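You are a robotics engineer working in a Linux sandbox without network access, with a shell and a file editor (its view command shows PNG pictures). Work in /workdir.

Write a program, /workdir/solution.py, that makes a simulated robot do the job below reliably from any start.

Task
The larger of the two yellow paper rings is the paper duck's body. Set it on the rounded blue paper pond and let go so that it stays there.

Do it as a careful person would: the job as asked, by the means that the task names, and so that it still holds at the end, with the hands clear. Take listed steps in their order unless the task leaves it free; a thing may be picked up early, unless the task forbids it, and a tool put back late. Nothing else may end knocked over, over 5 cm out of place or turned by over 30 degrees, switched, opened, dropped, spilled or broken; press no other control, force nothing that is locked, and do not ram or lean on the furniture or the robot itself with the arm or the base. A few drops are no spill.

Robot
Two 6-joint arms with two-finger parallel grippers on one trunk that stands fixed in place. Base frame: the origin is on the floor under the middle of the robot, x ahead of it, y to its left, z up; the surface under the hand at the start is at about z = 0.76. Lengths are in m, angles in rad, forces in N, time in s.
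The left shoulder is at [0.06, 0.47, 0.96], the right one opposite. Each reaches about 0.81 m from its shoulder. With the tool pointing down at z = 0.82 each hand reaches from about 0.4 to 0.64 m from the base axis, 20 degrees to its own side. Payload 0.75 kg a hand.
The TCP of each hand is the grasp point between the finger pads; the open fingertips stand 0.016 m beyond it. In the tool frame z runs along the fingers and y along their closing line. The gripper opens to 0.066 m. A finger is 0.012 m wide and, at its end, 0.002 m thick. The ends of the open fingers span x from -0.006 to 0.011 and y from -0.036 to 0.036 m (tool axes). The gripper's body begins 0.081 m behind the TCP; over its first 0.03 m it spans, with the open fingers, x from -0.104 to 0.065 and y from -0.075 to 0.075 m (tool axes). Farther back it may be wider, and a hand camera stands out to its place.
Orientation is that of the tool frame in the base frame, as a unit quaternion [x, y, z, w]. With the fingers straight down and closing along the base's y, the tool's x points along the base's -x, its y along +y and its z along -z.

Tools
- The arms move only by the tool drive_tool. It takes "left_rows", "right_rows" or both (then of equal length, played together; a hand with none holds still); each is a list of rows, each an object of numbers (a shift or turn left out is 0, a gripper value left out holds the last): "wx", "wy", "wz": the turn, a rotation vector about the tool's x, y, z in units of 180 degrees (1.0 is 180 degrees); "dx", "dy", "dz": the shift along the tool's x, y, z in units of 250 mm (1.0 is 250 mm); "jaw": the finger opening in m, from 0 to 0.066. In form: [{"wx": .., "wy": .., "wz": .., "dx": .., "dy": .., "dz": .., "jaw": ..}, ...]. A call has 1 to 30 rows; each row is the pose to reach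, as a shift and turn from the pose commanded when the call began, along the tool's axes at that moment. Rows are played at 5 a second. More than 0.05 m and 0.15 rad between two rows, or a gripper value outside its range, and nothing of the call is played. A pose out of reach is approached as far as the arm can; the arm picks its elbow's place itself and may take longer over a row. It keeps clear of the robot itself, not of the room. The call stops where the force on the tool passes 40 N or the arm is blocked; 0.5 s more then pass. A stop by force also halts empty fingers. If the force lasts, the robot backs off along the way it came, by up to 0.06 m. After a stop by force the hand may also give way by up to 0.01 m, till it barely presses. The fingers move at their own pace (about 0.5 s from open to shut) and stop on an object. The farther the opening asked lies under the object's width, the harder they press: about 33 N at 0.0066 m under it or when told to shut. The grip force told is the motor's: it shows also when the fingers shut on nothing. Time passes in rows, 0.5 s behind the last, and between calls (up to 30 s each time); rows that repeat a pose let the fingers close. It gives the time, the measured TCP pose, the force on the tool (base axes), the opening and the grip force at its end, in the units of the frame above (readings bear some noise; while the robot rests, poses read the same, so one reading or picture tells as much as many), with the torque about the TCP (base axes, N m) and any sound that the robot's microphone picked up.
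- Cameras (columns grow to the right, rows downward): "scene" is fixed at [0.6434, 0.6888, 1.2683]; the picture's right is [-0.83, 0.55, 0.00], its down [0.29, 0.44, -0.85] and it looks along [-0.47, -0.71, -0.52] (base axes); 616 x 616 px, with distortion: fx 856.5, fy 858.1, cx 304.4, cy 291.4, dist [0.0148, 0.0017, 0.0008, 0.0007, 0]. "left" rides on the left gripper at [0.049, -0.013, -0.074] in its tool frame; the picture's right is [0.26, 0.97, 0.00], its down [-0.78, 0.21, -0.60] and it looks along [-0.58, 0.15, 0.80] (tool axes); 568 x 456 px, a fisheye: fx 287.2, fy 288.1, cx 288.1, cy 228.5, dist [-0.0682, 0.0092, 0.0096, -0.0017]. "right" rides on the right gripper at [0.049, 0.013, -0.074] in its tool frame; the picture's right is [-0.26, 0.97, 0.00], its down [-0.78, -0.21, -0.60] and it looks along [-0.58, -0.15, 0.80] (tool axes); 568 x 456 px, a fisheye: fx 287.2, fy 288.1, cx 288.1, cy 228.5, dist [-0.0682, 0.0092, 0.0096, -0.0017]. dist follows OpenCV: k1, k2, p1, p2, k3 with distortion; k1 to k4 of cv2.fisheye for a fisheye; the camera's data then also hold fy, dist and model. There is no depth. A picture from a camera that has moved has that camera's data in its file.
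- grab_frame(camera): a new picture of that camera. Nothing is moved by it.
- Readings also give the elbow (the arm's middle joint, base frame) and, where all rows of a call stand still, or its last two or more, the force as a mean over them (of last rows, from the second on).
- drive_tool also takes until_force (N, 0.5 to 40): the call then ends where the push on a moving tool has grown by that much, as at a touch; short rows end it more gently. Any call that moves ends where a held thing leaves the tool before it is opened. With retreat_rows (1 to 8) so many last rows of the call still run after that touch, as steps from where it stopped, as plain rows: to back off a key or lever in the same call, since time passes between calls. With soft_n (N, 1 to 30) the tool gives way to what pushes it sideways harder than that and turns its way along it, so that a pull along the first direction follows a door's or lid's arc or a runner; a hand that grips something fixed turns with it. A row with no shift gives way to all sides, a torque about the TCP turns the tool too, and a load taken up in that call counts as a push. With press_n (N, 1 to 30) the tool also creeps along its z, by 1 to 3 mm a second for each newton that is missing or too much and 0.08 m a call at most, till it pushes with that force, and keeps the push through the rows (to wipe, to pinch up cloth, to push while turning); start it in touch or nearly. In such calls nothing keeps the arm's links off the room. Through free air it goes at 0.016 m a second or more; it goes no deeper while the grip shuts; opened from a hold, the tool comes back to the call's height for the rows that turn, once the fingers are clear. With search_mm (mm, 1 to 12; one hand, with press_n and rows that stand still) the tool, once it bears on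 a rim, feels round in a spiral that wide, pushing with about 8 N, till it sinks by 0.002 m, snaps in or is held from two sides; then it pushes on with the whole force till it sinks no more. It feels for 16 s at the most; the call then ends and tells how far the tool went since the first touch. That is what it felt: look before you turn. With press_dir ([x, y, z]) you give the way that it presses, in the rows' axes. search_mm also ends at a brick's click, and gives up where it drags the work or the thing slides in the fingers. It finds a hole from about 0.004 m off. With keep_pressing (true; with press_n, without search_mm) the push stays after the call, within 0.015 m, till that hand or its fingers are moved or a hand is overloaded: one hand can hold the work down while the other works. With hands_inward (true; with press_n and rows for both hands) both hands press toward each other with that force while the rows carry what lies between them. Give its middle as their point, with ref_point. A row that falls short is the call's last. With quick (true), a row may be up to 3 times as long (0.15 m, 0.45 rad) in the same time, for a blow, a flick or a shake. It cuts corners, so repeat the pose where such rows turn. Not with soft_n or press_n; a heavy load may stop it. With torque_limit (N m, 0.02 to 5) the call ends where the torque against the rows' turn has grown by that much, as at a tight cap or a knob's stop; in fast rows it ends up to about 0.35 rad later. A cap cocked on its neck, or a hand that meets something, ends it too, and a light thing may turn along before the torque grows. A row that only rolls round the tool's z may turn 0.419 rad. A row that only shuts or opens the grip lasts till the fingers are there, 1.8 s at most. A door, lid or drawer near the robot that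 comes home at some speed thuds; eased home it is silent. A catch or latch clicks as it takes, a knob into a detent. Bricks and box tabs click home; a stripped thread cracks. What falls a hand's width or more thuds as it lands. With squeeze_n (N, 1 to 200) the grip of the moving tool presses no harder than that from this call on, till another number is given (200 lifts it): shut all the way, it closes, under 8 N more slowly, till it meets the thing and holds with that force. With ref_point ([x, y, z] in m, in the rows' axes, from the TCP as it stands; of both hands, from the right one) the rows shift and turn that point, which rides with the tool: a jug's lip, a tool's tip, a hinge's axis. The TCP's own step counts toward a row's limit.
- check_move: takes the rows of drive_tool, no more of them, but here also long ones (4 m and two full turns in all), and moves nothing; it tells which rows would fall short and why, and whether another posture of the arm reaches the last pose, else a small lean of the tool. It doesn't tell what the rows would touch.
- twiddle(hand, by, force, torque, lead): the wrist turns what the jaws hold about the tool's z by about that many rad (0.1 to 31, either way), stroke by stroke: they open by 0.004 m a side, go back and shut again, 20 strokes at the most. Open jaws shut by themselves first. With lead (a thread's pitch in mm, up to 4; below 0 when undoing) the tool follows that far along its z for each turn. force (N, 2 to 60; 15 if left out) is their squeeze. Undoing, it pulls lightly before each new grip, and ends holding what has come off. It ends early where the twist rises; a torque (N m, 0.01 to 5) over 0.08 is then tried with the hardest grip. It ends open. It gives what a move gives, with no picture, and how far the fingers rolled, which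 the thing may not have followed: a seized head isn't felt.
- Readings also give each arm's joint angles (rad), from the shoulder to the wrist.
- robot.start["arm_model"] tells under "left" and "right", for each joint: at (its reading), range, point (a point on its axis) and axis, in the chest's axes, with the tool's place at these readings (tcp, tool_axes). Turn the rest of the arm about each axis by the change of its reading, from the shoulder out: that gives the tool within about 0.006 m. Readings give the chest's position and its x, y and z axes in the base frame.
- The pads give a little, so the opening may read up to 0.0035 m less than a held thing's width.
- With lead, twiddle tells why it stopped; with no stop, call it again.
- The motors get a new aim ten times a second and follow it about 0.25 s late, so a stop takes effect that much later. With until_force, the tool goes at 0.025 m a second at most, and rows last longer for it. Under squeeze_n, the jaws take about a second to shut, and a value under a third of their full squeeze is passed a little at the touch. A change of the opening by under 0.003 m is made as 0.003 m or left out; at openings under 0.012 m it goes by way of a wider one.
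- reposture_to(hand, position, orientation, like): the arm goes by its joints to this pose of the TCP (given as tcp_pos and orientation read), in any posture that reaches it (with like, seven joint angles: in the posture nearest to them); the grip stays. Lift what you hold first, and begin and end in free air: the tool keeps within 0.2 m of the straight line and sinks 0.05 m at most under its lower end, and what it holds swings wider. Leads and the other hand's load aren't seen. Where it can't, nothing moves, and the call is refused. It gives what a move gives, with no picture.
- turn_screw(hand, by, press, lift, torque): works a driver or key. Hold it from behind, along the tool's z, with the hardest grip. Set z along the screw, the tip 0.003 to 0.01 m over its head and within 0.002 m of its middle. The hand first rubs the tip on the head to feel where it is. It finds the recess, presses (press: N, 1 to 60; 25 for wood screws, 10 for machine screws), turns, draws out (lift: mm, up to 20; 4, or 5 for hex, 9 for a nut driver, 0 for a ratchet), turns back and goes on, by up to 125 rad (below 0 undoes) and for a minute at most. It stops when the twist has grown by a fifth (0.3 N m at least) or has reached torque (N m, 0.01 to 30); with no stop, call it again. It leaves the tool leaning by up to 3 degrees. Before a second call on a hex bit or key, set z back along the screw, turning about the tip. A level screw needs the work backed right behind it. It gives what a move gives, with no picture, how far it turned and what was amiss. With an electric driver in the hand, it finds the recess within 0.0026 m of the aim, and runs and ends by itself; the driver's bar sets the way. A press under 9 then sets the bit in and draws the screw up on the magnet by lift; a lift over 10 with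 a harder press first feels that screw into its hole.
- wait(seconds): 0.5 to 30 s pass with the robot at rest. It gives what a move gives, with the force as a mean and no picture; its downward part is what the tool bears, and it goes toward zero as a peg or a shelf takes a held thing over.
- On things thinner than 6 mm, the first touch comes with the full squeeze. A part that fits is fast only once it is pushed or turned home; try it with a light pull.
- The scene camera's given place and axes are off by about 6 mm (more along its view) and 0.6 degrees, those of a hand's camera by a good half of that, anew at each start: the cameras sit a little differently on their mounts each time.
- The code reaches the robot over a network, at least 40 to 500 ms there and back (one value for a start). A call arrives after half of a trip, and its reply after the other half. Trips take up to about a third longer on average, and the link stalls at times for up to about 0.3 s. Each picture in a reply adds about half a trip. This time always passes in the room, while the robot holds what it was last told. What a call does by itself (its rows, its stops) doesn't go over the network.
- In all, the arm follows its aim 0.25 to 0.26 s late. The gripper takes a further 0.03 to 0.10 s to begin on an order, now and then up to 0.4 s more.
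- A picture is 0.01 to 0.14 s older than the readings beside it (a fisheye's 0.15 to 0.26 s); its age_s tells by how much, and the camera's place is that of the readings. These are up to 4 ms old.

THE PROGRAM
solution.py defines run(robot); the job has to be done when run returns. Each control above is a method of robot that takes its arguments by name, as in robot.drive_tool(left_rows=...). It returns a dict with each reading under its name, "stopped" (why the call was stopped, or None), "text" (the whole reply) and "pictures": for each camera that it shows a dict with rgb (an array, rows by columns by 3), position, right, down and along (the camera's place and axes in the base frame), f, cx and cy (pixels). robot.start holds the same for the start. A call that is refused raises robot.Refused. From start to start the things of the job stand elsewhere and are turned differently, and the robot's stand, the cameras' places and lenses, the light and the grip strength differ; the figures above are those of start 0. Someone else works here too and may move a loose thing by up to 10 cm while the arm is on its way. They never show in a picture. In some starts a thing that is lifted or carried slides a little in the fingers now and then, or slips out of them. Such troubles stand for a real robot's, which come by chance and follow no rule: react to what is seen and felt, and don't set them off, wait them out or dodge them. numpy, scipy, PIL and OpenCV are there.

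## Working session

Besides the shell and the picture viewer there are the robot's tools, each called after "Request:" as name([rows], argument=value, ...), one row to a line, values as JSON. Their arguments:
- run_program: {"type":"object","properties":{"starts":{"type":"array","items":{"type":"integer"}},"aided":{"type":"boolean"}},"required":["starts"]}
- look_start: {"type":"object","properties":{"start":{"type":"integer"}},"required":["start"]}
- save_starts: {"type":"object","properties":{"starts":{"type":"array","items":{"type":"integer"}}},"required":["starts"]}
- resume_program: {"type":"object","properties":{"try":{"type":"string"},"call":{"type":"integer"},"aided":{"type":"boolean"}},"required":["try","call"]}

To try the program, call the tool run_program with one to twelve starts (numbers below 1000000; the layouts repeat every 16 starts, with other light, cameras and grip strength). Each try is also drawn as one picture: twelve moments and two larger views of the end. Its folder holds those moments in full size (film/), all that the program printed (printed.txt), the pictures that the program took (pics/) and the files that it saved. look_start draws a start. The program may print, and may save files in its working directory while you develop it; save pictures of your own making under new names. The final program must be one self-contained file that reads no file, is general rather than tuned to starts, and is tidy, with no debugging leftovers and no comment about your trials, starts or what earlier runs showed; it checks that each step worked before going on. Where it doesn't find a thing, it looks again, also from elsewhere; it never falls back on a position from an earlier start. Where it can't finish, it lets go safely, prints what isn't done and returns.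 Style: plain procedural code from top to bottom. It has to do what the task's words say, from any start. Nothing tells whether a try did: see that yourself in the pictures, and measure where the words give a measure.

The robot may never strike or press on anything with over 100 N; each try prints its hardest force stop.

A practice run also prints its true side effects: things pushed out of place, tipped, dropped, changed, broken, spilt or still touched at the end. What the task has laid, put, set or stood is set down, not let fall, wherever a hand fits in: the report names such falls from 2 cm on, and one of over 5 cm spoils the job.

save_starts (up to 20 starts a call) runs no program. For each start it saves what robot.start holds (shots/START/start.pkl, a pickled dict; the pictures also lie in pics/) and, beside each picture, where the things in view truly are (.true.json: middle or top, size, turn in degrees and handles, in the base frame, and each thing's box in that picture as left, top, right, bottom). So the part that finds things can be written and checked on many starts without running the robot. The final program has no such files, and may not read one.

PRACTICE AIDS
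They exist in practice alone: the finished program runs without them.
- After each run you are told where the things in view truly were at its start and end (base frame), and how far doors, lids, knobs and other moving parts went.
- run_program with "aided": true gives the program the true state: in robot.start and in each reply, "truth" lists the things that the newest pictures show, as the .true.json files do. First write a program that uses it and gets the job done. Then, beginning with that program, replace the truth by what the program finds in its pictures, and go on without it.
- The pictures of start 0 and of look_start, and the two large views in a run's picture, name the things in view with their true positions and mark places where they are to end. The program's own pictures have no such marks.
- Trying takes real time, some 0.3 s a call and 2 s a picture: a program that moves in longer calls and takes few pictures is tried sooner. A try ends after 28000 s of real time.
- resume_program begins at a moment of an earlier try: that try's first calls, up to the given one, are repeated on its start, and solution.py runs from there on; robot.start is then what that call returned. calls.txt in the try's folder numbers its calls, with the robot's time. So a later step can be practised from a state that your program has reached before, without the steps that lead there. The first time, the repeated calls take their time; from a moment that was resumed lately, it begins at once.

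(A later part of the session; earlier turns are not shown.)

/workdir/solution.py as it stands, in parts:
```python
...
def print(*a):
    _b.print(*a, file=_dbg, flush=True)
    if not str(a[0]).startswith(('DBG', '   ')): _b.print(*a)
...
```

```bash
cd /workdir && cat main.py
```

```text
"""Set the larger yellow paper ring on the blue paper pond.

The left hand takes the ring across its diameter, squeezing it only a little, carries it low
over the table and sets it down on the middle of the pond. The ring is nearly as wide as the
open jaws and the joints are soft, so the hand's own camera guides and checks every step.
"""
import cv2
import numpy as np
from scipy.optimize import least_squares
from scipy.spatial import cKDTree
from scipy.spatial.transform import Rotation

TABLE = 0.76
UP = np.array([0.0, 0.0, 1.0])
SHOULDER = np.array([0.06, 0.47, 0.96])
JAW_OPEN = 0.066
FINGERTIPS = np.array([[0.008, -0.033, 0.016], [0.008, 0.033, 0.016]])  # camera-side corners, tool frame
RIGHT_HAND_PARK = np.array([0.33, -0.36, 0.99])
LOOKOUTS = [(0.35, 0.13, 0), (0.35, 0.33, 0), (0.38, 0.18, -90), (0.28, 0.05, -45), (0.44, 0.2, 0), (0.40, 0.44, -90)]
LOOKOUT_HEIGHT = 1.0
HOVER = 0.125        # of the TCP over the ring's middle, for a whole view of it
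GRIP_DEPTH = 0.014   # of the fingertips beyond the ring's middle
SQUEEZE = 0.82       # share of the ring's diameter left between the jaws
CARRY_LIFT = 0.028
CENTRED = 0.015      # how near to the pond's middle the ring should end
ATTEMPTS = 8


# ---------------------------------------------------------------- camera geometry

def unit(v):
    return v / np.linalg.norm(v, axis=-1, keepdims=True)


def lens(pic):
    matrix = np.array([[pic["f"], 0, pic["cx"]], [0, pic["fy"], pic["cy"]], [0, 0, 1.0]])
    return matrix, np.asarray(pic["dist"], float), np.array([pic["right"], pic["down"], pic["along"]], float)


def rays(pic, pixels):
    matrix, dist, axes = lens(pic)
    undistort = cv2.fisheye.undistortPoints if pic["model"] == "fisheye" else cv2.undistortPoints
    flat = undistort(np.asarray(pixels, float).reshape(-1, 1, 2), matrix, dist).reshape(-1, 2)
    return unit(np.c_[flat, np.ones(len(flat))] @ axes)


def project(pic, points):
    matrix, dist, axes = lens(pic)
    distort = cv2.fisheye.projectPoints if pic["model"] == "fisheye" else cv2.projectPoints
    local = ((points - pic["position"]) @ axes.T).reshape(-1, 1, 3)
    return distort(local, np.zeros(3), np.zeros(3), matrix, dist)[0].reshape(-1, 2)


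def on_level(pic, pixels, z):
    d = rays(pic, pixels)
    return pic["position"] + d * ((z - pic["position"][2]) / np.minimum(d[:, 2], -1e-3))[:, None]


def in_work_area(point):
    return 0.12 < point[0] < 0.7 and abs(point[1]) < 0.65


# ---------------------------------------------------------------- colours and outlines

def colour_masks(pic, dark_below=70):
    """Masks of yellow paper, blue paper and dark things such as the fingers."""
    white = max(np.percentile(pic["rgb"].min(axis=2), 90), 20)
    rgb = cv2.GaussianBlur(pic["rgb"].astype(np.float32), (0, 0), 0.7) * max(1, 220 / white)
    rgb = (rgb * 255 / np.maximum(rgb.max(axis=2, keepdims=True), 255)).astype(np.uint8)
    hue, sat, value = cv2.split(cv2.cvtColor(rgb, cv2.COLOR_RGB2HSV))
    chroma = np.ptp(rgb, axis=2)
    yellow = (hue >= 11) & (hue <= 36) & (sat > 85) & (chroma > 34)
    blue = (hue >= 97) & (hue <= 114) & (sat > 115) & (chroma > 40)
    return yellow, blue, (value < dark_below) & ~yellow & ~blue


def patches(mask, cover):
    """The outline of each patch of the mask, and the part of it that isn't at the cover or the border."""
    hidden = cv2.dilate(cover.astype(np.uint8), np.ones((7, 7), np.uint8),
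                        borderType=cv2.BORDER_CONSTANT, borderValue=1)
    found = []
    for contour in cv2.findContours(mask.astype(np.uint8), cv2.RETR_EXTERNAL, cv2.CHAIN_APPROX_NONE)[0]:
        outline = contour[:, 0]
        edge = outline[hidden[outline[:, 1], outline[:, 0]] == 0]
        if cv2.contourArea(contour) > 250 and len(edge) >= 30:
            found.append((outline, edge))
    return found


def inside(pic, outline):
    area = np.zeros(pic["rgb"].shape[:2], np.uint8)
    return cv2.fillPoly(area, [np.round(np.clip(outline, -9999, 9999)).astype(np.int32)], 1)


def spaced(polygon, count):
    """Evenly spaced points round a closed polygon."""
    loop = np.r_[polygon, polygon[:1]]
    way = np.r_[0, np.cumsum(np.linalg.norm(np.diff(loop, axis=0), axis=1))]
    marks = np.linspace(0, way[-1], count, endpoint=False)
    return np.c_[np.interp(marks, way, loop[:, 0]), np.interp(marks, way, loop[:, 1])]


def soften(misfit, scale):
    """Residuals whose squares grow only slowly beyond the scale, so that stray points count little."""
    return np.sign(misfit) * scale * np.sqrt(np.log1p((misfit / scale) ** 2))


# ---------------------------------------------------------------- seeing the ring

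def stands(ring):
    return abs(ring["axis"][2]) > 0.7


def height_error(ring):
    """How far the ring is over where it would rest on the table."""
    return ring["centre"][2] - TABLE - (ring["length"] / 2 if stands(ring) else ring["radius"])


def across(axis):
    side = unit(np.cross(UP, axis) + [1e-6, 0, 0])
    return side, np.cross(axis, side)


def rims(ring):
    """Points on both rims; a ring in the grip is an oval that is narrower along its 'pinch' vector."""
    side, other = across(ring["axis"])
    angle = np.linspace(0, 2 * np.pi, 48, endpoint=False)[:, None]
    spokes = np.cos(angle) * side + np.sin(angle) * other
    rim = ring["radius"] * spokes
    if "pinch" in ring:
        rim += np.linalg.norm(ring["pinch"]) * spokes - 2 * np.outer(spokes @ unit(ring["pinch"]), ring["pinch"])
    half = ring["axis"] * ring["length"] / 2
    return ring["centre"] + np.r_[rim + half, rim - half]


def fit_ring(pic, edge, guess, size_sd=0.0004, height_sd=0.005, tilt_sd=0.08, scales=(6, 1.2)):
    """Fits a tube's silhouette to edge pixels, heeding those within each scale (pixels) in turn.

    The ring returned tells the share of its silhouette that was 'seen' among the edge pixels,
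    and the share of the edge pixels that it 'explains'.
    """
    sight = unit(guess["centre"] - pic["position"])
    view = np.array([*across(sight), sight])
    side, other = across(guess["axis"])

    def flatten(directions):
        local = directions @ view.T
        return pic["f"] * local[:, :2] / np.maximum(local[:, 2:], 1e-3)

    def shaped(x):
        return dict(guess, centre=guess["centre"] + x[:3] / 100, axis=unit(guess["axis"] + x[3] * side + x[4] * other),
                    radius=guess["radius"] + x[5] / 100, length=guess["length"] + x[6] / 100)

    def silhouette(ring):
        points = flatten(rims(ring) - pic["position"])
        return points[cv2.convexHull(points.astype(np.float32), returnPoints=False)[:, 0]]

    def misfit(ring, points):
        corners = silhouette(ring)
        steps = np.roll(corners, -1, axis=0) - corners
        normals = unit(np.c_[steps[:, 1], -steps[:, 0]])
        return (points @ normals.T - (corners * normals).sum(axis=1)).max(axis=1) + 0.5

    def residuals(x, scale):
        ring = shaped(x)
        tilt = ring["axis"] * ([1, 1, 0] if stands(guess) else UP)
        return np.r_[soften(misfit(ring, some), scale) * np.sqrt(15 / len(some)) / slack,
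                     height_error(ring) / height_sd, x[5:] / 100 / size_sd, tilt / tilt_sd]

    points = flatten(rays(pic, edge))
    some = points[::max(1, len(points) // 100)]
    apparent = pic["f"] * guess["radius"] / np.linalg.norm(guess["centre"] - pic["position"])
    slack = max(1.0, apparent / 45)
    x = np.zeros(7)
    for scale in scales:
        x = least_squares(residuals, x, args=(scale * slack,), max_nfev=25, xtol=1e-3, ftol=1e-3).x
    ring = shaped(x)
    ring["seen"] = np.mean(cKDTree(points).query(spaced(silhouette(ring), 100))[0] < 2 * slack)
    ring["explains"] = np.mean(np.abs(misfit(ring, points)) < 1.5 * slack)
    return ring


def silhouette_mask(pic, ring):
    return inside(pic, cv2.convexHull(project(pic, rims(ring)).astype(np.float32)))


def share_filled(pic, ring, mask):
    area = silhouette_mask(pic, ring)
    return (area & mask).sum() / max(1, area.sum())


def is_shaded(pic, yellow, outline):
    """Curved paper goes from light to dark; flat paper is even."""
    core = cv2.erode(inside(pic, outline) & yellow, np.ones((5, 5), np.uint8)) > 0
    if core.sum() < 50:
        return False
    low, middle, high = np.percentile(cv2.GaussianBlur(pic["rgb"], (0, 0), 1)[core].sum(axis=1), [5, 50, 95])
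    return high - low > 0.13 * middle


def ring_fits(pic, size, size_sd, height_sd):
    """The best tube, lying or standing, for each curved yellow patch on the table."""
    yellow, _, dark = colour_masks(pic)
    axes = [np.array([np.cos(a), np.sin(a), 0]) for a in np.arange(4) * np.pi / 4] + [UP]
    found = []
    for outline, edge in patches(yellow, dark):
        spread = on_level(pic, outline, TABLE + size["radius"])
        middle = spread.mean(axis=0)
        if not in_work_area(middle) or not is_shaded(pic, yellow, outline):
            continue
        # A long patch may be two things that overlap in the picture: try both of its ends too.
        longest = np.linalg.svd(spread - middle, full_matrices=False)[2][0]
        extent = np.ptp(spread @ longest)
        offsets = [0, -extent / 4, extent / 4] if extent > 3.5 * size["radius"] else [0]
        fits = [fit_ring(pic, edge, dict(size, centre=middle + offset * longest, axis=axis), size_sd, height_sd)
                for offset in offsets for axis in axes]
        allowed = inside(pic, outline) | dark
        for fit in fits:
            fit["filled"] = share_filled(pic, fit, allowed)
        found.append(max(fits, key=lambda fit: fit["seen"] + 2 * fit["filled"] - 10 * abs(height_error(fit))))
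    return found


def measure_rings(pic):
    """The rings of any size that the picture shows clearly, the largest first."""
    fits = ring_fits(pic, {"radius": 0.025, "length": 0.05}, 0.015, 0.001)
    rings = [fit for fit in fits if fit["seen"] > 0.72 and fit["explains"] > 0.92
             and 0.01 < fit["radius"] < JAW_OPEN / 2 and 0.015 < fit["length"] < 0.075]
    return sorted(rings, key=lambda ring: -ring["radius"])


def fits_well(ring, size, least_seen):
    return (ring["seen"] > least_seen and ring["filled"] > 0.92 and abs(height_error(ring)) < 0.02
            and abs(ring["radius"] / size["radius"] - 1) < 0.05 and abs(ring["length"] / size["length"] - 1) < 0.05)


def find_ring(pic, size):
    """The ring of this size, anywhere in the picture, or None."""
    rings = [fit for fit in ring_fits(pic, size, 0.0004, 0.005) if fits_well(fit, size, 0.55)]
    return max(rings, key=lambda ring: ring["seen"], default=None)


def refit_ring(pic, guess, **leeway):
    """The ring near where it is expected, fitted to the yellow patches that lie there, or None."""
    yellow, _, dark = colour_masks(pic)
    expected = silhouette_mask(pic, guess)
    parts = []
    for outline, edge in patches(yellow, dark):
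        area = inside(pic, outline)
        if (area & expected).sum() > min(0.2 * expected.sum(), 0.6 * area.sum()):
            parts.append((outline, edge))
    if not parts:
        return None
    outline, edge = (np.concatenate(part) for part in zip(*parts))
    area = inside(pic, cv2.convexHull(outline))
    # A wide fit follows a ring that has shifted; a narrow one isn't misled by yellow things behind it.
    ring = max((fit_ring(pic, edge, guess, scales=scales, **leeway) for scales in [(6, 1.2), (1.2,)]),
               key=lambda fit: fit["seen"])
    return dict(ring, overlap=share_filled(pic, guess, area), filled=share_filled(pic, ring, area | dark))


def track_ring(pic, ring, size):
    """The ring of this size on the table, near where it was seen last, or None."""
    ring = refit_ring(pic, dict(ring, **size), height_sd=0.01)
    return ring if ring and fits_well(ring, size, 0.4) else None


# ---------------------------------------------------------------- seeing the pond

def pond_patches(pic):
    """The outline and the free edge, on the table, of each blue patch in the work area."""
    yellow, blue, dark = colour_masks(pic)
    found = [(on_level(pic, outline, TABLE)[:, :2], on_level(pic, edge, TABLE)[:, :2])
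             for outline, edge in patches(blue, yellow | dark)]
    return [(outline, edge) for outline, edge in found if in_work_area(outline.mean(axis=0))]


def measure_pond(pic):
    """The middle and the shape of a rounded blue sheet that the picture shows whole, or None."""
    ponds = []
    for outline, edge in pond_patches(pic):
        polygon = outline.astype(np.float32)
        area = cv2.contourArea(polygon)
        box = np.prod(cv2.minAreaRect(polygon)[1])
        convex = area > 0.93 * cv2.contourArea(cv2.convexHull(polygon))
        if len(edge) > 0.98 * len(outline) and convex and 0.003 < area < min(0.05, 0.93 * box):
            moments = cv2.moments(polygon)
            centre = np.array([moments["m10"], moments["m01"]]) / moments["m00"]
            ponds.append({"centre": centre, "shape": spaced(outline, 300) - centre, "area": area})
    return max(ponds, key=lambda pond: pond["area"], default=None)


def find_pond(pic, pond):
    """The pond's middle, from laying its known shape on whatever shows of its edge, or None."""
    edges = [edge for _, edge in pond_patches(pic)]
    if not edges:
        return None
    edge = np.concatenate(edges)
    some = edge[::max(1, len(edge) // 120)]
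    shape = cKDTree(pond["shape"])

    def local(x, points):
        c, s = np.cos(x[2]), np.sin(x[2])
        return (points - x[:2] / 100) @ np.array([[c, -s], [s, c]]) / np.exp(x[3])

    def residuals(x, scale):
        misfit = shape.query(local(x, some))[0] * 1000
        return np.r_[soften(misfit, scale) * np.sqrt(15 / len(some)), x[3] / 0.04]

    fits = []
    for centre in (pond["centre"], np.median(edge, axis=0)):
        for angle in np.arange(8) * np.pi / 4:
            x = np.r_[centre * 100, angle, 0]
            for scale in (15, 2):
                result = least_squares(residuals, x, args=(scale,), max_nfev=20, xtol=1e-3, ftol=1e-3)
                x = result.x
            fits.append((result.cost + 0.5 * (1 - np.cos(x[2])), x))
    x = min(fits, key=lambda fit: fit[0])[1]
    explains = np.mean(shape.query(local(x, edge))[0] < 0.004)
    seen = np.mean(cKDTree(local(x, edge)).query(pond["shape"])[0] < 0.004)
    return x[:2] / 100 if explains > 0.75 and seen > 0.35 else None


# ---------------------------------------------------------------- moving and looking

def pose(job, hand="left"):
    readings = job["readings"]
    return np.array(readings[hand + "_tcp_pos"]), Rotation.from_quat(readings[hand + "_orientation"])


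def facing(ahead, fingers=-UP):
    """The tool orientation with the fingers along the given line and the camera looking ahead."""
    closing = unit(np.cross(ahead, fingers))
    return Rotation.from_matrix(np.column_stack([np.cross(closing, fingers), closing, fingers]))


def play(job, hand, rows):
    """Plays the rows; False if the call was cut short."""
    job["readings"] = job["robot"].drive_tool(**{hand + "_rows": rows})
< truncated lines 341-344 >
...rn not job["readings"]["stopped"]


def move(job, position, turn, step, hand="left"):
    """Commands the difference between the hand's reading and this pose, in rows of about one step."""
    at, turned = pose(job, hand)
    commanded = job["commanded"][hand]
    change = turn * turned.inv()
    shift = commanded.inv().apply(position - at)
    twist = commanded.inv().apply(change.as_rotvec())
    count = int(np.clip(np.ceil(max(np.linalg.norm(shift) / step, np.linalg.norm(twist) / 0.12)), 1, 29))
    last = np.r_[shift / 0.25, twist / np.pi]
    rows = [dict(zip(("dx", "dy", "dz", "wx", "wy", "wz"), (last * min(1, i / count)).tolist()))
            for i in range(1, count + 2)]
    job["commanded"][hand] = change * commanded
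    return play(job, hand, rows)


def reach(job, position, turn, step, within):
    """Moves till the reading is there, as the joints' friction swallows part of each move."""
    for _ in range(4):
        if not move(job, position, turn, step):
            return False
        if np.linalg.norm(pose(job)[0] - position) < within:
            break
    return np.linalg.norm(pose(job)[0] - position) < within + 0.01


def creep(job, position, turn):
    """Follows a straight line closely.

    Where the arm reverses, its shoulder sticks longer than its wrist and a long move swings the
    fingers aside. So the moves stay short, each one corrected, till the hand follows them.
    """
    line = unit(position - pose(job)[0])
    stride = 0.005
    for _ in range(24):
        left = (position - pose(job)[0]) @ line
        if left < 0.0015:
            return True
        if not move(job, position - line * max(0, left - stride), turn, max(0.004, stride / 3)):
            return False
        gained = left - (position - pose(job)[0]) @ line
        stride = min(2 * stride, 0.04) if gained > 0.7 * stride else 0.005
    return False


def set_jaw(job, opening):
    """Eases the jaws to this opening."""
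    now = job["readings"]["left_width"]
    steps = np.linspace(now, opening, int(max(1, abs(opening - now) // 0.005)) + 1)[1:]
    play(job, "left", [{"jaw": float(np.clip(jaw, 0, JAW_OPEN))} for jaw in [*steps, opening, opening]])
    return abs(job["readings"]["left_width"] - opening) < 0.004


def rise(job):
    """Draws the open hand back along its fingers till it is clear of all that lies on the table."""
    at, turned = pose(job)
    missing = TABLE + 0.14 - at[2]
    if missing > 0.03:
        back = -turned.apply(UP)
        creep(job, at + back * missing / back[2], turned)


def travel(job, position, turn):
    """Takes the empty hand to a pose high over the table, turning the wrist by way of its middle."""
    rise(job)
    at, turned = pose(job)
    if (turn * turned.inv()).magnitude() > 2:
        halfway = (at + position) / 2
        move(job, halfway, facing(halfway - SHOULDER), 0.03)
    return reach(job, position, turn, 0.03, 0.012)


def sight_fingertips(job, pic):
    """Notes how far the hand's camera truly sits from its given place, from where it sees the open fingertips."""
    at, turned = pose(job)
    rows, columns = np.nonzero(colour_masks(pic, dark_below=90)[2])
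    eye = turned.inv().apply(pic["position"] - at)
    d = turned.inv().apply(rays(pic, np.c_[columns, rows]))
    d = d[d[:, 2] > 0.3]
    spots = eye + d * ((FINGERTIPS[0, 2] - eye[2]) / d[:, 2:])
    corners = []
    for tip in FINGERTIPS:
        near = spots[(np.abs(spots - tip) < 0.02).all(axis=1)]
        if len(near) < 100:
            return
        corners.append(near[np.argmax(near[:, 0] - np.sign(tip[1]) * near[:, 1])])
    span = corners[1] - corners[0]
    if abs(span[0]) < 0.002 and abs(span[1] / JAW_OPEN - 1) < 0.2:
        middle = (corners[0] + corners[1]) / 2
        job["mount_errors"].append(FINGERTIPS.mean(axis=0) + (eye - middle) * JAW_OPEN / span[1] - eye)


def look(job, camera, jaws_clear=False):
    pic = job["robot"].grab_frame(camera=camera)["pictures"][camera]
    if camera == "left":
        if jaws_clear:
            sight_fingertips(job, pic)
        if job["mount_errors"]:
            pic["position"] = pic["position"] + pose(job)[1].apply(np.median(job["mount_errors"], axis=0))
    return pic


def views(job, cameras=("left", "scene")):
    """Fresh pictures, for as long as they are asked for: first from here, then from each lookout."""
    for lookout in [None] + LOOKOUTS:
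        if lookout:
            x, y, heading = lookout
            ahead = np.array([np.cos(np.radians(heading)), np.sin(np.radians(heading)), 0])
            travel(job, np.array([x, y, LOOKOUT_HEIGHT]), facing(ahead))
        for camera in cameras:
            yield look(job, camera, jaws_clear=True)


# ---------------------------------------------------------------- the steps of the job

def survey(job):
    """Measures the pond, and the larger of two rings that one picture shows together."""
    scene_rings = []
    for pic in views(job, ("scene", "left")):
        job["pond"] = job["pond"] or measure_pond(pic)
        if job["ring"] is None:
            rings = measure_rings(pic)
            if pic["model"] != "fisheye":
                scene_rings += rings
            if len(rings) >= 2 and rings[0]["radius"] > 1.08 * rings[1]["radius"]:
                # The fixed camera's axes are better known, so its measure of that ring is preferred.
                large = [ring for ring in scene_rings if ring["radius"] > 0.88 * rings[0]["radius"]]
                job["ring"] = max(large, key=lambda ring: ring["radius"], default=rings[0])
                job["size"] = {key: job["ring"][key] for key in ("radius", "length")}
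        if job["ring"] and job["pond"]:
            return True
    return False


def search_ring(job):
    return next((ring for ring in (find_ring(pic, job["size"]) for pic in views(job)) if ring), None)


def grip_pose(ring, ahead=None):
    """The TCP and the orientation that put the jaws across the ring, leaning outward if it is far."""
    outward = (ring["centre"] - SHOULDER) * [1, 1, 0]
    lean = np.clip((np.linalg.norm(outward) - 0.55) / 0.2, 0, 0.55)
    fingers = lean * unit(outward) - np.sqrt(1 - lean ** 2) * UP
    ahead = outward if ahead is None else ahead
    if not stands(ring):
        ahead = ring["axis"] * np.copysign(1, ring["axis"] @ ahead)
    turn = facing(ahead, fingers)
    depth = 0 if stands(ring) else GRIP_DEPTH
    position = ring["centre"] + fingers * (depth - FINGERTIPS[0, 2])
    lowest = (position + turn.apply(FINGERTIPS))[:, 2].min() - TABLE - height_error(ring)
    return position + fingers * max(0, 0.009 - lowest) / fingers[2], turn


def hover_over_ring(job):
    """Brings the hand over the ring and returns the ring as seen from there, or None."""
    ring = job["ring"] or search_ring(job)
    for _ in range(5):
        if ring is None:
            break
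        position, turn = grip_pose(ring)
        travel(job, position + turn.apply([0.015, 0, -HOVER]), turn)
        pic = look(job, "left", jaws_clear=True)
        seen = find_ring(pic, job["size"]) or track_ring(pic, ring, job["size"])
        if seen:
            position, turn = grip_pose(seen, turn.apply([-1, 0, 0]))
            at, turned = pose(job)
            if np.linalg.norm(turn.inv().apply(position - at)[:2]) < 0.045 and (turn * turned.inv()).magnitude() < 0.4:
                return seen
        ring = seen or search_ring(job)
    return None


def straddle(job, ring):
    """Lowers the open jaws round the ring stage by stage, lined up anew at each; returns the ring, or None."""
    stages = [(0.085, 0.015), (0.055, 0.005), (0.037, 0.003), (0.024, 0.002), (0.012, 0.004), (0, 0.005)]
    if stands(ring):
        stages = [(0.085, 0.015), (0.06, 0.003), (ring["length"] / 2 + 0.021, 0.0015), (0.025, 0.004), (0, 0.005)]
    now = HOVER
    for height, leeway in stages:
        for _ in range(7):
            position, turn = grip_pose(ring, pose(job)[1].apply([-1, 0, 0]))
            if not move(job, position - turn.apply(UP) * np.clip(now, 0, height), turn, 0.004 + height / 8):
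                return None
            ring = track_ring(look(job, "left", jaws_clear=height > 0.05), ring, job["size"])
            if ring is None:
                return None
            at, turned = pose(job)
            along, aside, now = turned.inv().apply(grip_pose(ring)[0] - at)
            print(f"DBG stage {height} off {along * 1000:.1f} {aside * 1000:.1f} {now * 1000:.1f} centre {np.round(ring['centre'], 4)} axis {np.round(ring['axis'], 3)} seen {ring['seen']:.2f} ex {ring['explains']:.2f} fill {ring['filled']:.2f}")
            if np.hypot(along, aside) > 0.014 + height / 4:
                return None
            if abs(aside) < leeway and abs(along) < leeway + 0.004 and now < 0.003 + 1.2 * height:
                break
        else:
            return None
    return ring


def held_ring(job, pic):
    """The ring as it now sits between the jaws, or None if it isn't there."""
    at, turned = pose(job)
    grip = job["grip"]
    expected = dict(job["size"], centre=at + turned.apply(grip["centre"]), axis=turned.apply(grip["axis"]),
                    pinch=turned.apply([0, (1 - SQUEEZE) * job["size"]["radius"], 0]))
    ring = refit_ring(pic, expected, size_sd=0.0002, height_sd=1, tilt_sd=0.5)
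    if ring is None:
        return None
    slid = turned.inv().apply(ring["centre"] - at)
    print(f"DBG held {np.round(slid * 1000, 1)} axis {np.round(turned.inv().apply(ring['axis']), 2)} seen {ring['seen']:.2f} overlap {ring['overlap']:.2f} filled {ring['filled']:.2f} tcp {at}")
    if ring["seen"] > 0.45:
        if slid[2] > FINGERTIPS[0, 2] + 0.002 or abs(slid[1]) > 0.008:
            return None
        grip.update(centre=slid, axis=turned.inv().apply(ring["axis"]))
        return ring
    return expected if ring["overlap"] > 0.8 else None


def pick_up(job):
    """Grips the ring where it lies; True if it is between the jaws."""
    ring = hover_over_ring(job)
    job["ring"] = None
    ring = ring and straddle(job, ring)
    if not ring:
        return False
    at, turned = pose(job)
    job["grip"] = {"centre": turned.inv().apply(ring["centre"] - at), "axis": turned.inv().apply(ring["axis"]),
                   "tcp_height": at[2], "turn": turned, "ring_height": ring["centre"][2]}
    ring = set_jaw(job, SQUEEZE * 2 * job["size"]["radius"]) and held_ring(job, look(job, "left"))
    if ring:
        job["grip"]["ring_height"] = ring["centre"][2]
    return bool(ring)


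def carrying_position(job, xy, lift):
    """The TCP that has the held ring's middle over this point, so much higher than it lay."""
    grip = job["grip"]
    position = np.r_[xy, grip["ring_height"] + lift] - grip["turn"].apply(grip["centre"])
    position[2] = max(position[2], grip["tcp_height"] - 0.003)
    return position


def ring_place(job):
    at, turned = pose(job)
    return (at + turned.apply(job["grip"]["centre"]))[:2]


def carry(job):
    """Carries the ring, in short legs, to right over the pond's middle; True if it is there and still held."""
    pond, turn = job["pond"], job["grip"]["turn"]
    if not (creep(job, carrying_position(job, ring_place(job), CARRY_LIFT), turn) and held_ring(job, look(job, "left"))):
        return False
    for _ in range(12):
        way = pond["centre"] - ring_place(job)
        leg = way / max(1, np.ceil(np.linalg.norm(way) / 0.11))
        if not reach(job, carrying_position(job, ring_place(job) + leg, CARRY_LIFT), turn, 0.012, 0.008):
            return False
        pic = look(job, "left")
        if not held_ring(job, pic):
            return False
        if np.linalg.norm(pond["centre"] - ring_place(job)) < 0.03:
            centre = find_pond(pic, pond)
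            print("DBG pond", centre, "ring", ring_place(job))
            if centre is not None and np.linalg.norm(centre - ring_place(job)) < 0.015:
                pond["centre"] = centre
                return True
            if centre is None:
                centre = find_pond(look(job, "scene"), pond)
            if centre is None:
                return False
            pond["centre"] = centre
    return False


def set_down(job, xy):
    """Lowers the held ring on to this point; True if it was still held when it got there."""
    turn = job["grip"]["turn"]
    return (reach(job, carrying_position(job, xy, 0.011), turn, 0.006, 0.004)
            and bool(held_ring(job, look(job, "left"))) and creep(job, carrying_position(job, xy, -0.001), turn))


def let_go(job):
    """Opens the jaws and lifts the hand clear; a ring that is still held aloft is lowered first."""
    if job["grip"] and pose(job)[0][2] > job["grip"]["tcp_height"] + 0.008 and held_ring(job, look(job, "left")):
        creep(job, carrying_position(job, ring_place(job), 0), job["grip"]["turn"])
    job["grip"] = None
    if job["readings"]["left_width"] < JAW_OPEN - 0.002:
        set_jaw(job, JAW_OPEN)
    rise(job)


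def search_pond(job):
    for pic in views(job):
        centre = find_pond(pic, job["pond"])
        if centre is not None:
            job["pond"]["centre"] = centre
            return True
    return False


def rests_on_pond(job):
    """Whether the freed ring lies still near the pond's middle."""
    job["readings"] = job["robot"].wait(seconds=1.5)
    for pic in views(job):
        ring, centre = find_ring(pic, job["size"]), find_pond(pic, job["pond"])
        print("DBG check", pic["model"], ring and (ring["centre"], ring["seen"]), centre)
        if ring and centre is not None:
            job["ring"], job["pond"]["centre"] = ring, centre
            off = np.linalg.norm(ring["centre"][:2] - centre)
            print(f"the ring lies {off * 1000:.0f} mm from the pond's middle")
            return off < CENTRED
    return False


def do_job(job):
    """Returns what is left undone, or None."""
    move(job, RIGHT_HAND_PARK, pose(job, "right")[1], 0.03, hand="right")
    if not survey(job):
        return "the two rings and the pond were not all found"
    for _ in range(ATTEMPTS):
        placed = pick_up(job) and carry(job) and set_down(job, job["pond"]["centre"])
        let_go(job)
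        if placed and rests_on_pond(job):
            return None
        print("the ring isn't set on the pond yet; looking again")
        if not search_pond(job):
            return "the pond was not found again"
    return "the large ring could not be set on the pond"


def run(robot):
    job = {"robot": robot, "readings": robot.start, "mount_errors": [],
           "ring": None, "size": None, "pond": None, "grip": None}
    job["commanded"] = {hand: pose(job, hand)[1] for hand in ("left", "right")}
    try:
        undone = do_job(job)
    except robot.Refused as refusal:
        undone = f"a move was refused: {refusal}"
        let_go(job)
    print("DBG mount", np.round(np.array(job["mount_errors"]) * 1000, 1).tolist(), job["size"])
    print(f"not done: {undone}" if undone else "done: the large ring rests on the pond")
```

```bash
cd /workdir && cat mkprac.py prac.py shim.py; ls; ls runs
```

```text
import pickle,sys,json
plan=json.loads(sys.argv[1])
keys={str([round(float(v),2) for v in pickle.load(open(f'shots/{s}/start.pkl','rb'))['pictures']['scene']['position']]):m for s,m in plan.items()}
assert len(keys)==len(plan)
src=open('main.py').read()+open('shim.py').read()+f'\nPLAN={keys!r}\n'+open('prac.py').read()
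open('solution.py','w').write(src)
def practice(robot):
    global survey, held_ring, straddle
    mode = PLAN[str([round(float(v), 2) for v in robot.start['pictures']['scene']['position']])]
    print('staged:', mode)
    true_survey, true_held, true_straddle = survey, held_ring, straddle
    done = []
    def staged_survey(job):
        global grip_pose
        ok = true_survey(job)
        if done: return ok
        done.append(1)
        if 'move' in mode:
            dx, dy, deg = mode['move']
            stale = dict(job['ring']); home = pose(job)
            assert pick_up(job)
            xy = ring_place(job) + [dx, dy]
            creep(job, carrying_position(job, ring_place(job), CARRY_LIFT), job['grip']['turn'])
            ring = dict(job['size'], centre=np.r_[xy, job['grip']['ring_height']], axis=Rotation.from_euler('z', deg, degrees=True).apply(job['grip']['turn'].apply([-1, 0, 0]) * [1, 1, 0]))
            ring['axis'] = unit(ring['axis'])
            job['grip']['turn'] = grip_pose(ring, ring['axis'])[1]
            reach(job, carrying_position(job, xy, CARRY_LIFT), job['grip']['turn'], 0.012, 0.005)
            set_down(job, xy); let_go(job); travel(job, *home)
            job['ring'] = stale
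            print('staging over at', job['readings']['clock'])
        if 'stand' in mode:
            true_grip = grip_pose; stale = dict(job['ring']); home = pose(job)
            def leaning(ring, ahead=None):
                p, t = true_grip(ring, ahead)
                t = t * Rotation.from_rotvec([0, -0.55, 0])
                return ring['centre'] + t.apply(UP) * -0.002, t
            grip_pose = leaning
            assert pick_up(job)
            grip_pose = true_grip
            xy = ring_place(job)
            creep(job, carrying_position(job, xy, 0.04), job['grip']['turn'])
            job['grip']['turn'] = job['grip']['turn'] * Rotation.from_rotvec([0, 1.15, 0])
            xy = xy + [0.02, 0.02]
            reach(job, carrying_position(job, xy, 0.04), job['grip']['turn'], 0.012, 0.005)
            creep(job, carrying_position(job, xy, 0.010), job['grip']['turn'])
            job['grip'] = None; set_jaw(job, JAW_OPEN); robot.wait(seconds=1); look(job, 'left'); rise(job); travel(job, *home)
            job['ring'] = None
            print('staging over at', job['readings']['clock'])
        if 'pond' in mode:
            job['pond']['centre'] = job['pond']['centre'] + mode['pond']
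        return ok
    count = [0]
    def staged_held(job, pic):
        count[0] += 1
        if count[0] == mode.get('slip'):
            w = job['readings']['left_width']
            play(job, 'left', [{'jaw': 0.066}] * 4); play(job, 'left', [{'jaw': w}] * 4)
            print('staged slip at', job['readings']['clock'], pose(job)[0])
            pic = look(job, 'left')
        if count[0] == 3 and 'slide' in mode:
            w = job['readings']['left_width']; here = ring_place(job); turn = job['grip']['turn']
            creep(job, carrying_position(job, here, -0.001), turn); set_jaw(job, JAW_OPEN)
            along, up, tilt = mode['slide']
            t2 = turn * Rotation.from_rotvec([0, tilt, 0])
            creep(job, pose(job)[0] + turn.apply([along, 0, -up]), t2); set_jaw(job, w)
            creep(job, carrying_position(job, here, CARRY_LIFT), turn)
            print('staged slide at', job['readings']['clock'], pose(job)[0])
            pic = look(job, 'left')
        return true_held(job, pic)
    survey, held_ring = staged_survey, staged_held
    _run(robot)


# practice-only logging
import pickle as _pickle, types as _types, copy as _copy
_run = run
_dbg = open('dbg.txt', 'w')
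import builtins as _b
def print(*a):
    _b.print(*a, file=_dbg, flush=True)
    if not str(a[0]).startswith(('DBG', '   ')): _b.print(*a)
def run(robot):
    log = [('start', None, robot.start)]
    def wrap(name):
        def call(**kw):
            r = getattr(robot, name)(**kw)
            log.append((name, kw, _copy.deepcopy(r)))
            if name == 'drive_tool':
                h = 'left' if 'left_rows' in kw else 'right'
                print('   mv', h, len(log) - 1, 't', r['clock'], 'rows', len(kw[h + '_rows']), r[h + '_tcp_pos'], r[h + '_width'], r['stopped'] or '')
            for t in r.get('truth', []):
                if t['name'] == 'large paper ring' and name == 'grab_frame':
                    c = np.mean(t['corners'], axis=0)
                    print('   true', len(log) - 1, np.round(c, 4), t['top_z'], 'seam', [k[2] for k in t['own_corners']], [u['centre'][:2] for u in r['truth'] if 'pond' in u['name']])
            return r
        return call
    proxy = _types.SimpleNamespace(start=robot.start, Refused=robot.Refused, **{n: wrap(n) for n in ('drive_tool', 'grab_frame', 'wait', 'check_move')})
    try:
        globals().get('practice', _run)(proxy)
    finally:
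        _pickle.dump(log, open('log.pkl', 'wb'))
col.py
collect.py
collect2.py
ed.py
geo.py
jt.py
main.py
main_v7.py
main_v8.py
main_v9.py
meas.pkl
mkprac.py
mont.py
per.py
pics
prac.py
refits.pkl
refits2.pkl
rows.pkl
runs
shim.py
shots
sol_010.py
solution.py
start0
t1.py
t2.py
t3.py
t4.py
t5.py
tips.py
tr.py
v1.py
v2.py
v3.py
v4.py
v5.py
v6.py
v7.py
v8.py
002_start0
005_start1
005_start14
005_start3
006_start1
006_start11
006_start3
006_start5
006_start7
006_start9
007_start13
007_start17
007_start2
007_start27
007_start31
007_start34
007_start36
007_start40
007_start43
007_start44
007_start52
007_start6
008_start10
008_start12
008_start15
008_start25
008_start31
008_start35
008_start4
008_start47
008_start49
008_start63
008_start79
008_start8
009_start1
009_start10
009_start12
009_start15
009_start2
009_start4
009_start6
009_start8
010_start1
010_start10
010_start12
010_start15
010_start2
010_start4
010_start6
010_start8
011_start15
011_start31
011_start4
011_start47
011_start6
011_start8
```

```bash
cd /workdir && sed -n 336,348p main.py; python mkprac.py '{"4":{"stand":1},"15":{"move":[0.05,-0.03,40]},"6":{"slip":3}}' && python -c "import ast;ast.parse(open('solution.py').read());print('ok')" && grep -c PLAN solution.py
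```

```text
def play(job, hand, rows):
    """Plays the rows; False if the call was cut short."""
    job["readings"] = job["robot"].drive_tool(**{hand + "_rows": rows})
    if job["readings"]["stopped"]:
        print("move stopped:", job["readings"]["stopped"])
        job["commanded"][hand] = pose(job, hand)[1]
    return not job["readings"]["stopped"]


def move(job, position, turn, step, hand="left"):
    """Commands the difference between the hand's reading and this pose, in rows of about one step."""
    at, turned = pose(job, hand)
ok
2
```

Request:
run_program(starts=[4,15,6], aided=true)

```text
start 4: the program ran to its end; ended at 200 s after 185 calls; force stops 0; side effects: none; picture: runs/012_start4/film.png
truly, at the start (base frame, m): large paper ring middle [0.363, 0.12, 0.786], its own corners [[0.368, 0.091, 0.762], [0.355, 0.093, 0.76], [0.361, 0.149, 0.76], [0.375, 0.147, 0.762]], 33% lying open; blue paper pond middle [0.375, 0.32, 0.76], its own corners [[0.32, 0.28, 0.76], [0.423, 0.278, 0.76], [0.42, 0.365, 0.76], [0.318, 0.356, 0.76]], 100% lying open; small paper ring middle [0.343, -0.03, 0.78], its own corners [[0.349, -0.058, 0.762], [0.336, -0.057, 0.76], [0.341, -0.002, 0.76], [0.354, -0.004, 0.762]], 33% lying open; eraser middle [0.28, 0.089, 0.766], turned -90.0 degrees; short paper strip middle [0.67, 0.335, 0.76], its own corners [[0.59, 0.312, 0.76], [0.748, 0.303, 0.76], [0.75, 0.358, 0.76], [0.593, 0.366, 0.76]], 100% lying open; long paper strip middle [0.67, 0.245, 0.76], its own corners [[0.573, 0.212, 0.76], [0.77, 0.223, 0.76], [0.767, 0.277, 0.76], [0.57, 0.267, 0.76]], 100% lying open; yellow paper sheet middle [0.698, 0.013, 0.76], its own corners [[0.61, 0.117, 0.76], [0.594, -0.072, 0.76], [0.783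, -0.09, 0.76], [0.804, 0.096, 0.76]], 100% lying open
truly, at the end (base frame, m): large paper ring middle [0.373, 0.332, 0.789], its own corners [[0.391, 0.351, 0.76], [0.379, 0.358, 0.76], [0.379, 0.358, 0.817], [0.391, 0.351, 0.817]], 8% lying open; blue paper pond middle [0.375, 0.32, 0.76], its own corners [[0.32, 0.28, 0.76], [0.423, 0.278, 0.76], [0.42, 0.365, 0.76], [0.318, 0.356, 0.76]], 100% lying open; eraser middle [0.28, 0.089, 0.766], turned -90.0 degrees; short paper strip middle [0.67, 0.335, 0.76], its own corners [[0.59, 0.312, 0.76], [0.748, 0.303, 0.76], [0.75, 0.358, 0.76], [0.593, 0.366, 0.76]], 100% lying open; long paper strip middle [0.67, 0.245, 0.76], its own corners [[0.573, 0.212, 0.76], [0.77, 0.223, 0.76], [0.767, 0.277, 0.76], [0.57, 0.267, 0.76]], 100% lying open; small paper ring middle [0.343, -0.03, 0.78], its own corners [[0.349, -0.058, 0.762], [0.336, -0.057, 0.76], [0.341, -0.002, 0.76], [0.354, -0.004, 0.762]], 33% lying open; paper beak middle [0.535, -0.615, 0.761], its own corners [[0.524, -0.601, 0.761], [0.531, -0.632, 0.761], [0.546, -0.629, 0.761], [0.539, -0.598, 0.761]], 100% lying open; glue bottle middle [0.686, -0.349, 0.772], turned -107.0 degrees; pencil middle [0.679, -0.438, 0.764], turned 128.0 degrees; clear cap middle [0.712, -0.394, 0.766], turned -110.0 degrees
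staged: {'stand': 1}
staging over at 63.0
the ring isn't set on the pond yet; looking again
the ring isn't set on the pond yet; looking again
the ring isn't set on the pond yet; looking again
the ring isn't set on the pond yet; looking again
the ring isn't set on the pond yet; looking again
the ring isn't set on the pond yet; looking again
the ring isn't set on the pond yet; looking again
the ring isn't set on the pond yet; looking again
not done: the large ring could not be set on the pond

start 15: the program ran to its end; ended at 121 s after 106 calls; force stops 0; side effects: none; picture: runs/012_start15/film.png
truly, at the start (base frame, m): large paper ring middle [0.363, 0.02, 0.786], its own corners [[0.368, -0.009, 0.762], [0.355, -0.007, 0.76], [0.361, 0.049, 0.76], [0.375, 0.047, 0.762]], 33% lying open; blue paper pond middle [0.375, 0.22, 0.76], its own corners [[0.32, 0.18, 0.76], [0.423, 0.178, 0.76], [0.42, 0.265, 0.76], [0.317, 0.256, 0.76]], 100% lying open; small paper ring middle [0.343, -0.13, 0.78], its own corners [[0.349, -0.158, 0.762], [0.336, -0.157, 0.76], [0.341, -0.102, 0.76], [0.354, -0.104, 0.762]], 33% lying open; eraser middle [0.415, 0.1, 0.766], turned -90.0 degrees; short paper strip middle [0.67, 0.235, 0.76], its own corners [[0.59, 0.212, 0.76], [0.747, 0.203, 0.76], [0.75, 0.258, 0.76], [0.593, 0.266, 0.76]], 100% lying open; yellow paper sheet middle [0.698, -0.087, 0.76], its own corners [[0.61, 0.017, 0.76], [0.594, -0.172, 0.76], [0.783, -0.19, 0.76], [0.804, -0.004, 0.76]], 100% lying open; long paper strip middle [0.67, 0.145, 0.76], its own corners [[0.573, 0.112, 0.76], [0.77, 0.123, 0.76], [0.767, 0.177, 0.76], [0.57, 0.167, 0.76]], 100% lying open; steel ruler middle [0.708, -0.139, 0.76], turned 177.0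 degrees; jar lid middle [0.77, 0.65, 0.894], turned -80.0 degrees
truly, at the end (base frame, m): large paper ring middle [0.377, 0.222, 0.786], its own corners [[0.401, 0.204, 0.762], [0.39, 0.196, 0.76], [0.357, 0.242, 0.76], [0.368, 0.25, 0.762]], 34% lying open; blue paper pond middle [0.375, 0.22, 0.76], its own corners [[0.32, 0.18, 0.76], [0.423, 0.178, 0.76], [0.42, 0.265, 0.76], [0.318, 0.256, 0.76]], 100% lying open; eraser middle [0.415, 0.1, 0.766], turned -90.0 degrees; small paper ring middle [0.343, -0.13, 0.78], its own corners [[0.349, -0.158, 0.762], [0.336, -0.157, 0.76], [0.341, -0.102, 0.76], [0.354, -0.104, 0.762]], 33% lying open; short paper strip middle [0.67, 0.235, 0.76], its own corners [[0.59, 0.212, 0.76], [0.747, 0.203, 0.76], [0.75, 0.258, 0.76], [0.593, 0.266, 0.76]], 100% lying open; long paper strip middle [0.67, 0.145, 0.76], its own corners [[0.573, 0.112, 0.76], [0.77, 0.123, 0.76], [0.767, 0.177, 0.76], [0.57, 0.167, 0.76]], 100% lying open; glue bottle middle [0.686, -0.449, 0.772], turned -107.0 degrees; orange paper sheet middle [0.7, -0.317, 0.76], its own corners [[0.588, -0.179, 0.76], [0.537, -0.382, 0.76], [0.812, -0.456, 0.76], [0.861, -0.249, 0.76]], 100% lying open
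staged: {'move': [0.05, -0.03, 40]}
staging over at 58.8
the ring lies 1 mm from the pond's middle
done: the large ring rests on the pond

start 6: the program ran to its end; ended at 120 s after 93 calls; force stops 0; side effects: none; picture: runs/012_start6/film.png
truly, at the start (base frame, m): large paper ring middle [0.363, 0.07, 0.786], its own corners [[0.368, 0.041, 0.762], [0.355, 0.043, 0.76], [0.361, 0.099, 0.76], [0.375, 0.097, 0.762]], 33% lying open; blue paper pond middle [0.375, 0.27, 0.76], its own corners [[0.32, 0.23, 0.76], [0.423, 0.228, 0.76], [0.42, 0.315, 0.76], [0.318, 0.306, 0.76]], 100% lying open; small paper ring middle [0.343, -0.08, 0.78], its own corners [[0.349, -0.108, 0.762], [0.336, -0.107, 0.76], [0.341, -0.052, 0.76], [0.354, -0.054, 0.762]], 33% lying open; eraser middle [0.28, 0.037, 0.766], turned -90.0 degrees; short paper strip middle [0.67, 0.285, 0.76], its own corners [[0.59, 0.262, 0.76], [0.748, 0.253, 0.76], [0.75, 0.308, 0.76], [0.593, 0.316, 0.76]], 100% lying open; yellow paper sheet middle [0.698, -0.037, 0.76], its own corners [[0.61, 0.067, 0.76], [0.594, -0.122, 0.76], [0.783, -0.14, 0.76], [0.804, 0.046, 0.76]], 100% lying open; long paper strip middle [0.67, 0.195, 0.76], its own corners [[0.573, 0.162, 0.76], [0.77, 0.173, 0.76], [0.767, 0.227, 0.76], [0.57, 0.217, 0.76]], 100% lying open; steel ruler middle [0.708, -0.089, 0.76], turned 177.0 degrees
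truly, at the end (base frame, m): large paper ring middle [0.373, 0.274, 0.786], its own corners [[0.379, 0.245, 0.762], [0.365, 0.246, 0.76], [0.371, 0.302, 0.76], [0.384, 0.301, 0.762]], 33% lying open; blue paper pond middle [0.375, 0.269, 0.76], its own corners [[0.32, 0.229, 0.76], [0.424, 0.227, 0.76], [0.421, 0.314, 0.76], [0.318, 0.306, 0.76]], 100% lying open; eraser middle [0.28, 0.037, 0.766], turned -90.0 degrees; short paper strip middle [0.67, 0.285, 0.76], its own corners [[0.59, 0.262, 0.76], [0.748, 0.253, 0.76], [0.75, 0.308, 0.76], [0.593, 0.316, 0.76]], 100% lying open; long paper strip middle [0.67, 0.195, 0.76], its own corners [[0.573, 0.162, 0.76], [0.77, 0.173, 0.76], [0.767, 0.227, 0.76], [0.57, 0.217, 0.76]], 100% lying open; small paper ring middle [0.343, -0.08, 0.78], its own corners [[0.349, -0.108, 0.762], [0.336, -0.107, 0.76], [0.341, -0.052, 0.76], [0.354, -0.054, 0.762]], 33% lying open; glue bottle middle [0.686, -0.399, 0.772], turned -107.0 degrees; pencil middle [0.679, -0.488, 0.764], turned 128.0 degrees; orange paper sheet middle [0.7, -0.267, 0.76], its own corners [[0.588, -0.129, 0.76], [0.537, -0.332, 0.76], [0.812, -0.406, 0.76], [0.861, -0.199, 0.76]], 100% lying open
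staged: {'slip': 3}
staged slip at 51.8 [0.3729 0.1763 0.8177]
the ring isn't set on the pond yet; looking again
the ring lies 2 mm from the pond's middle
done: the large ring rests on the pond
```

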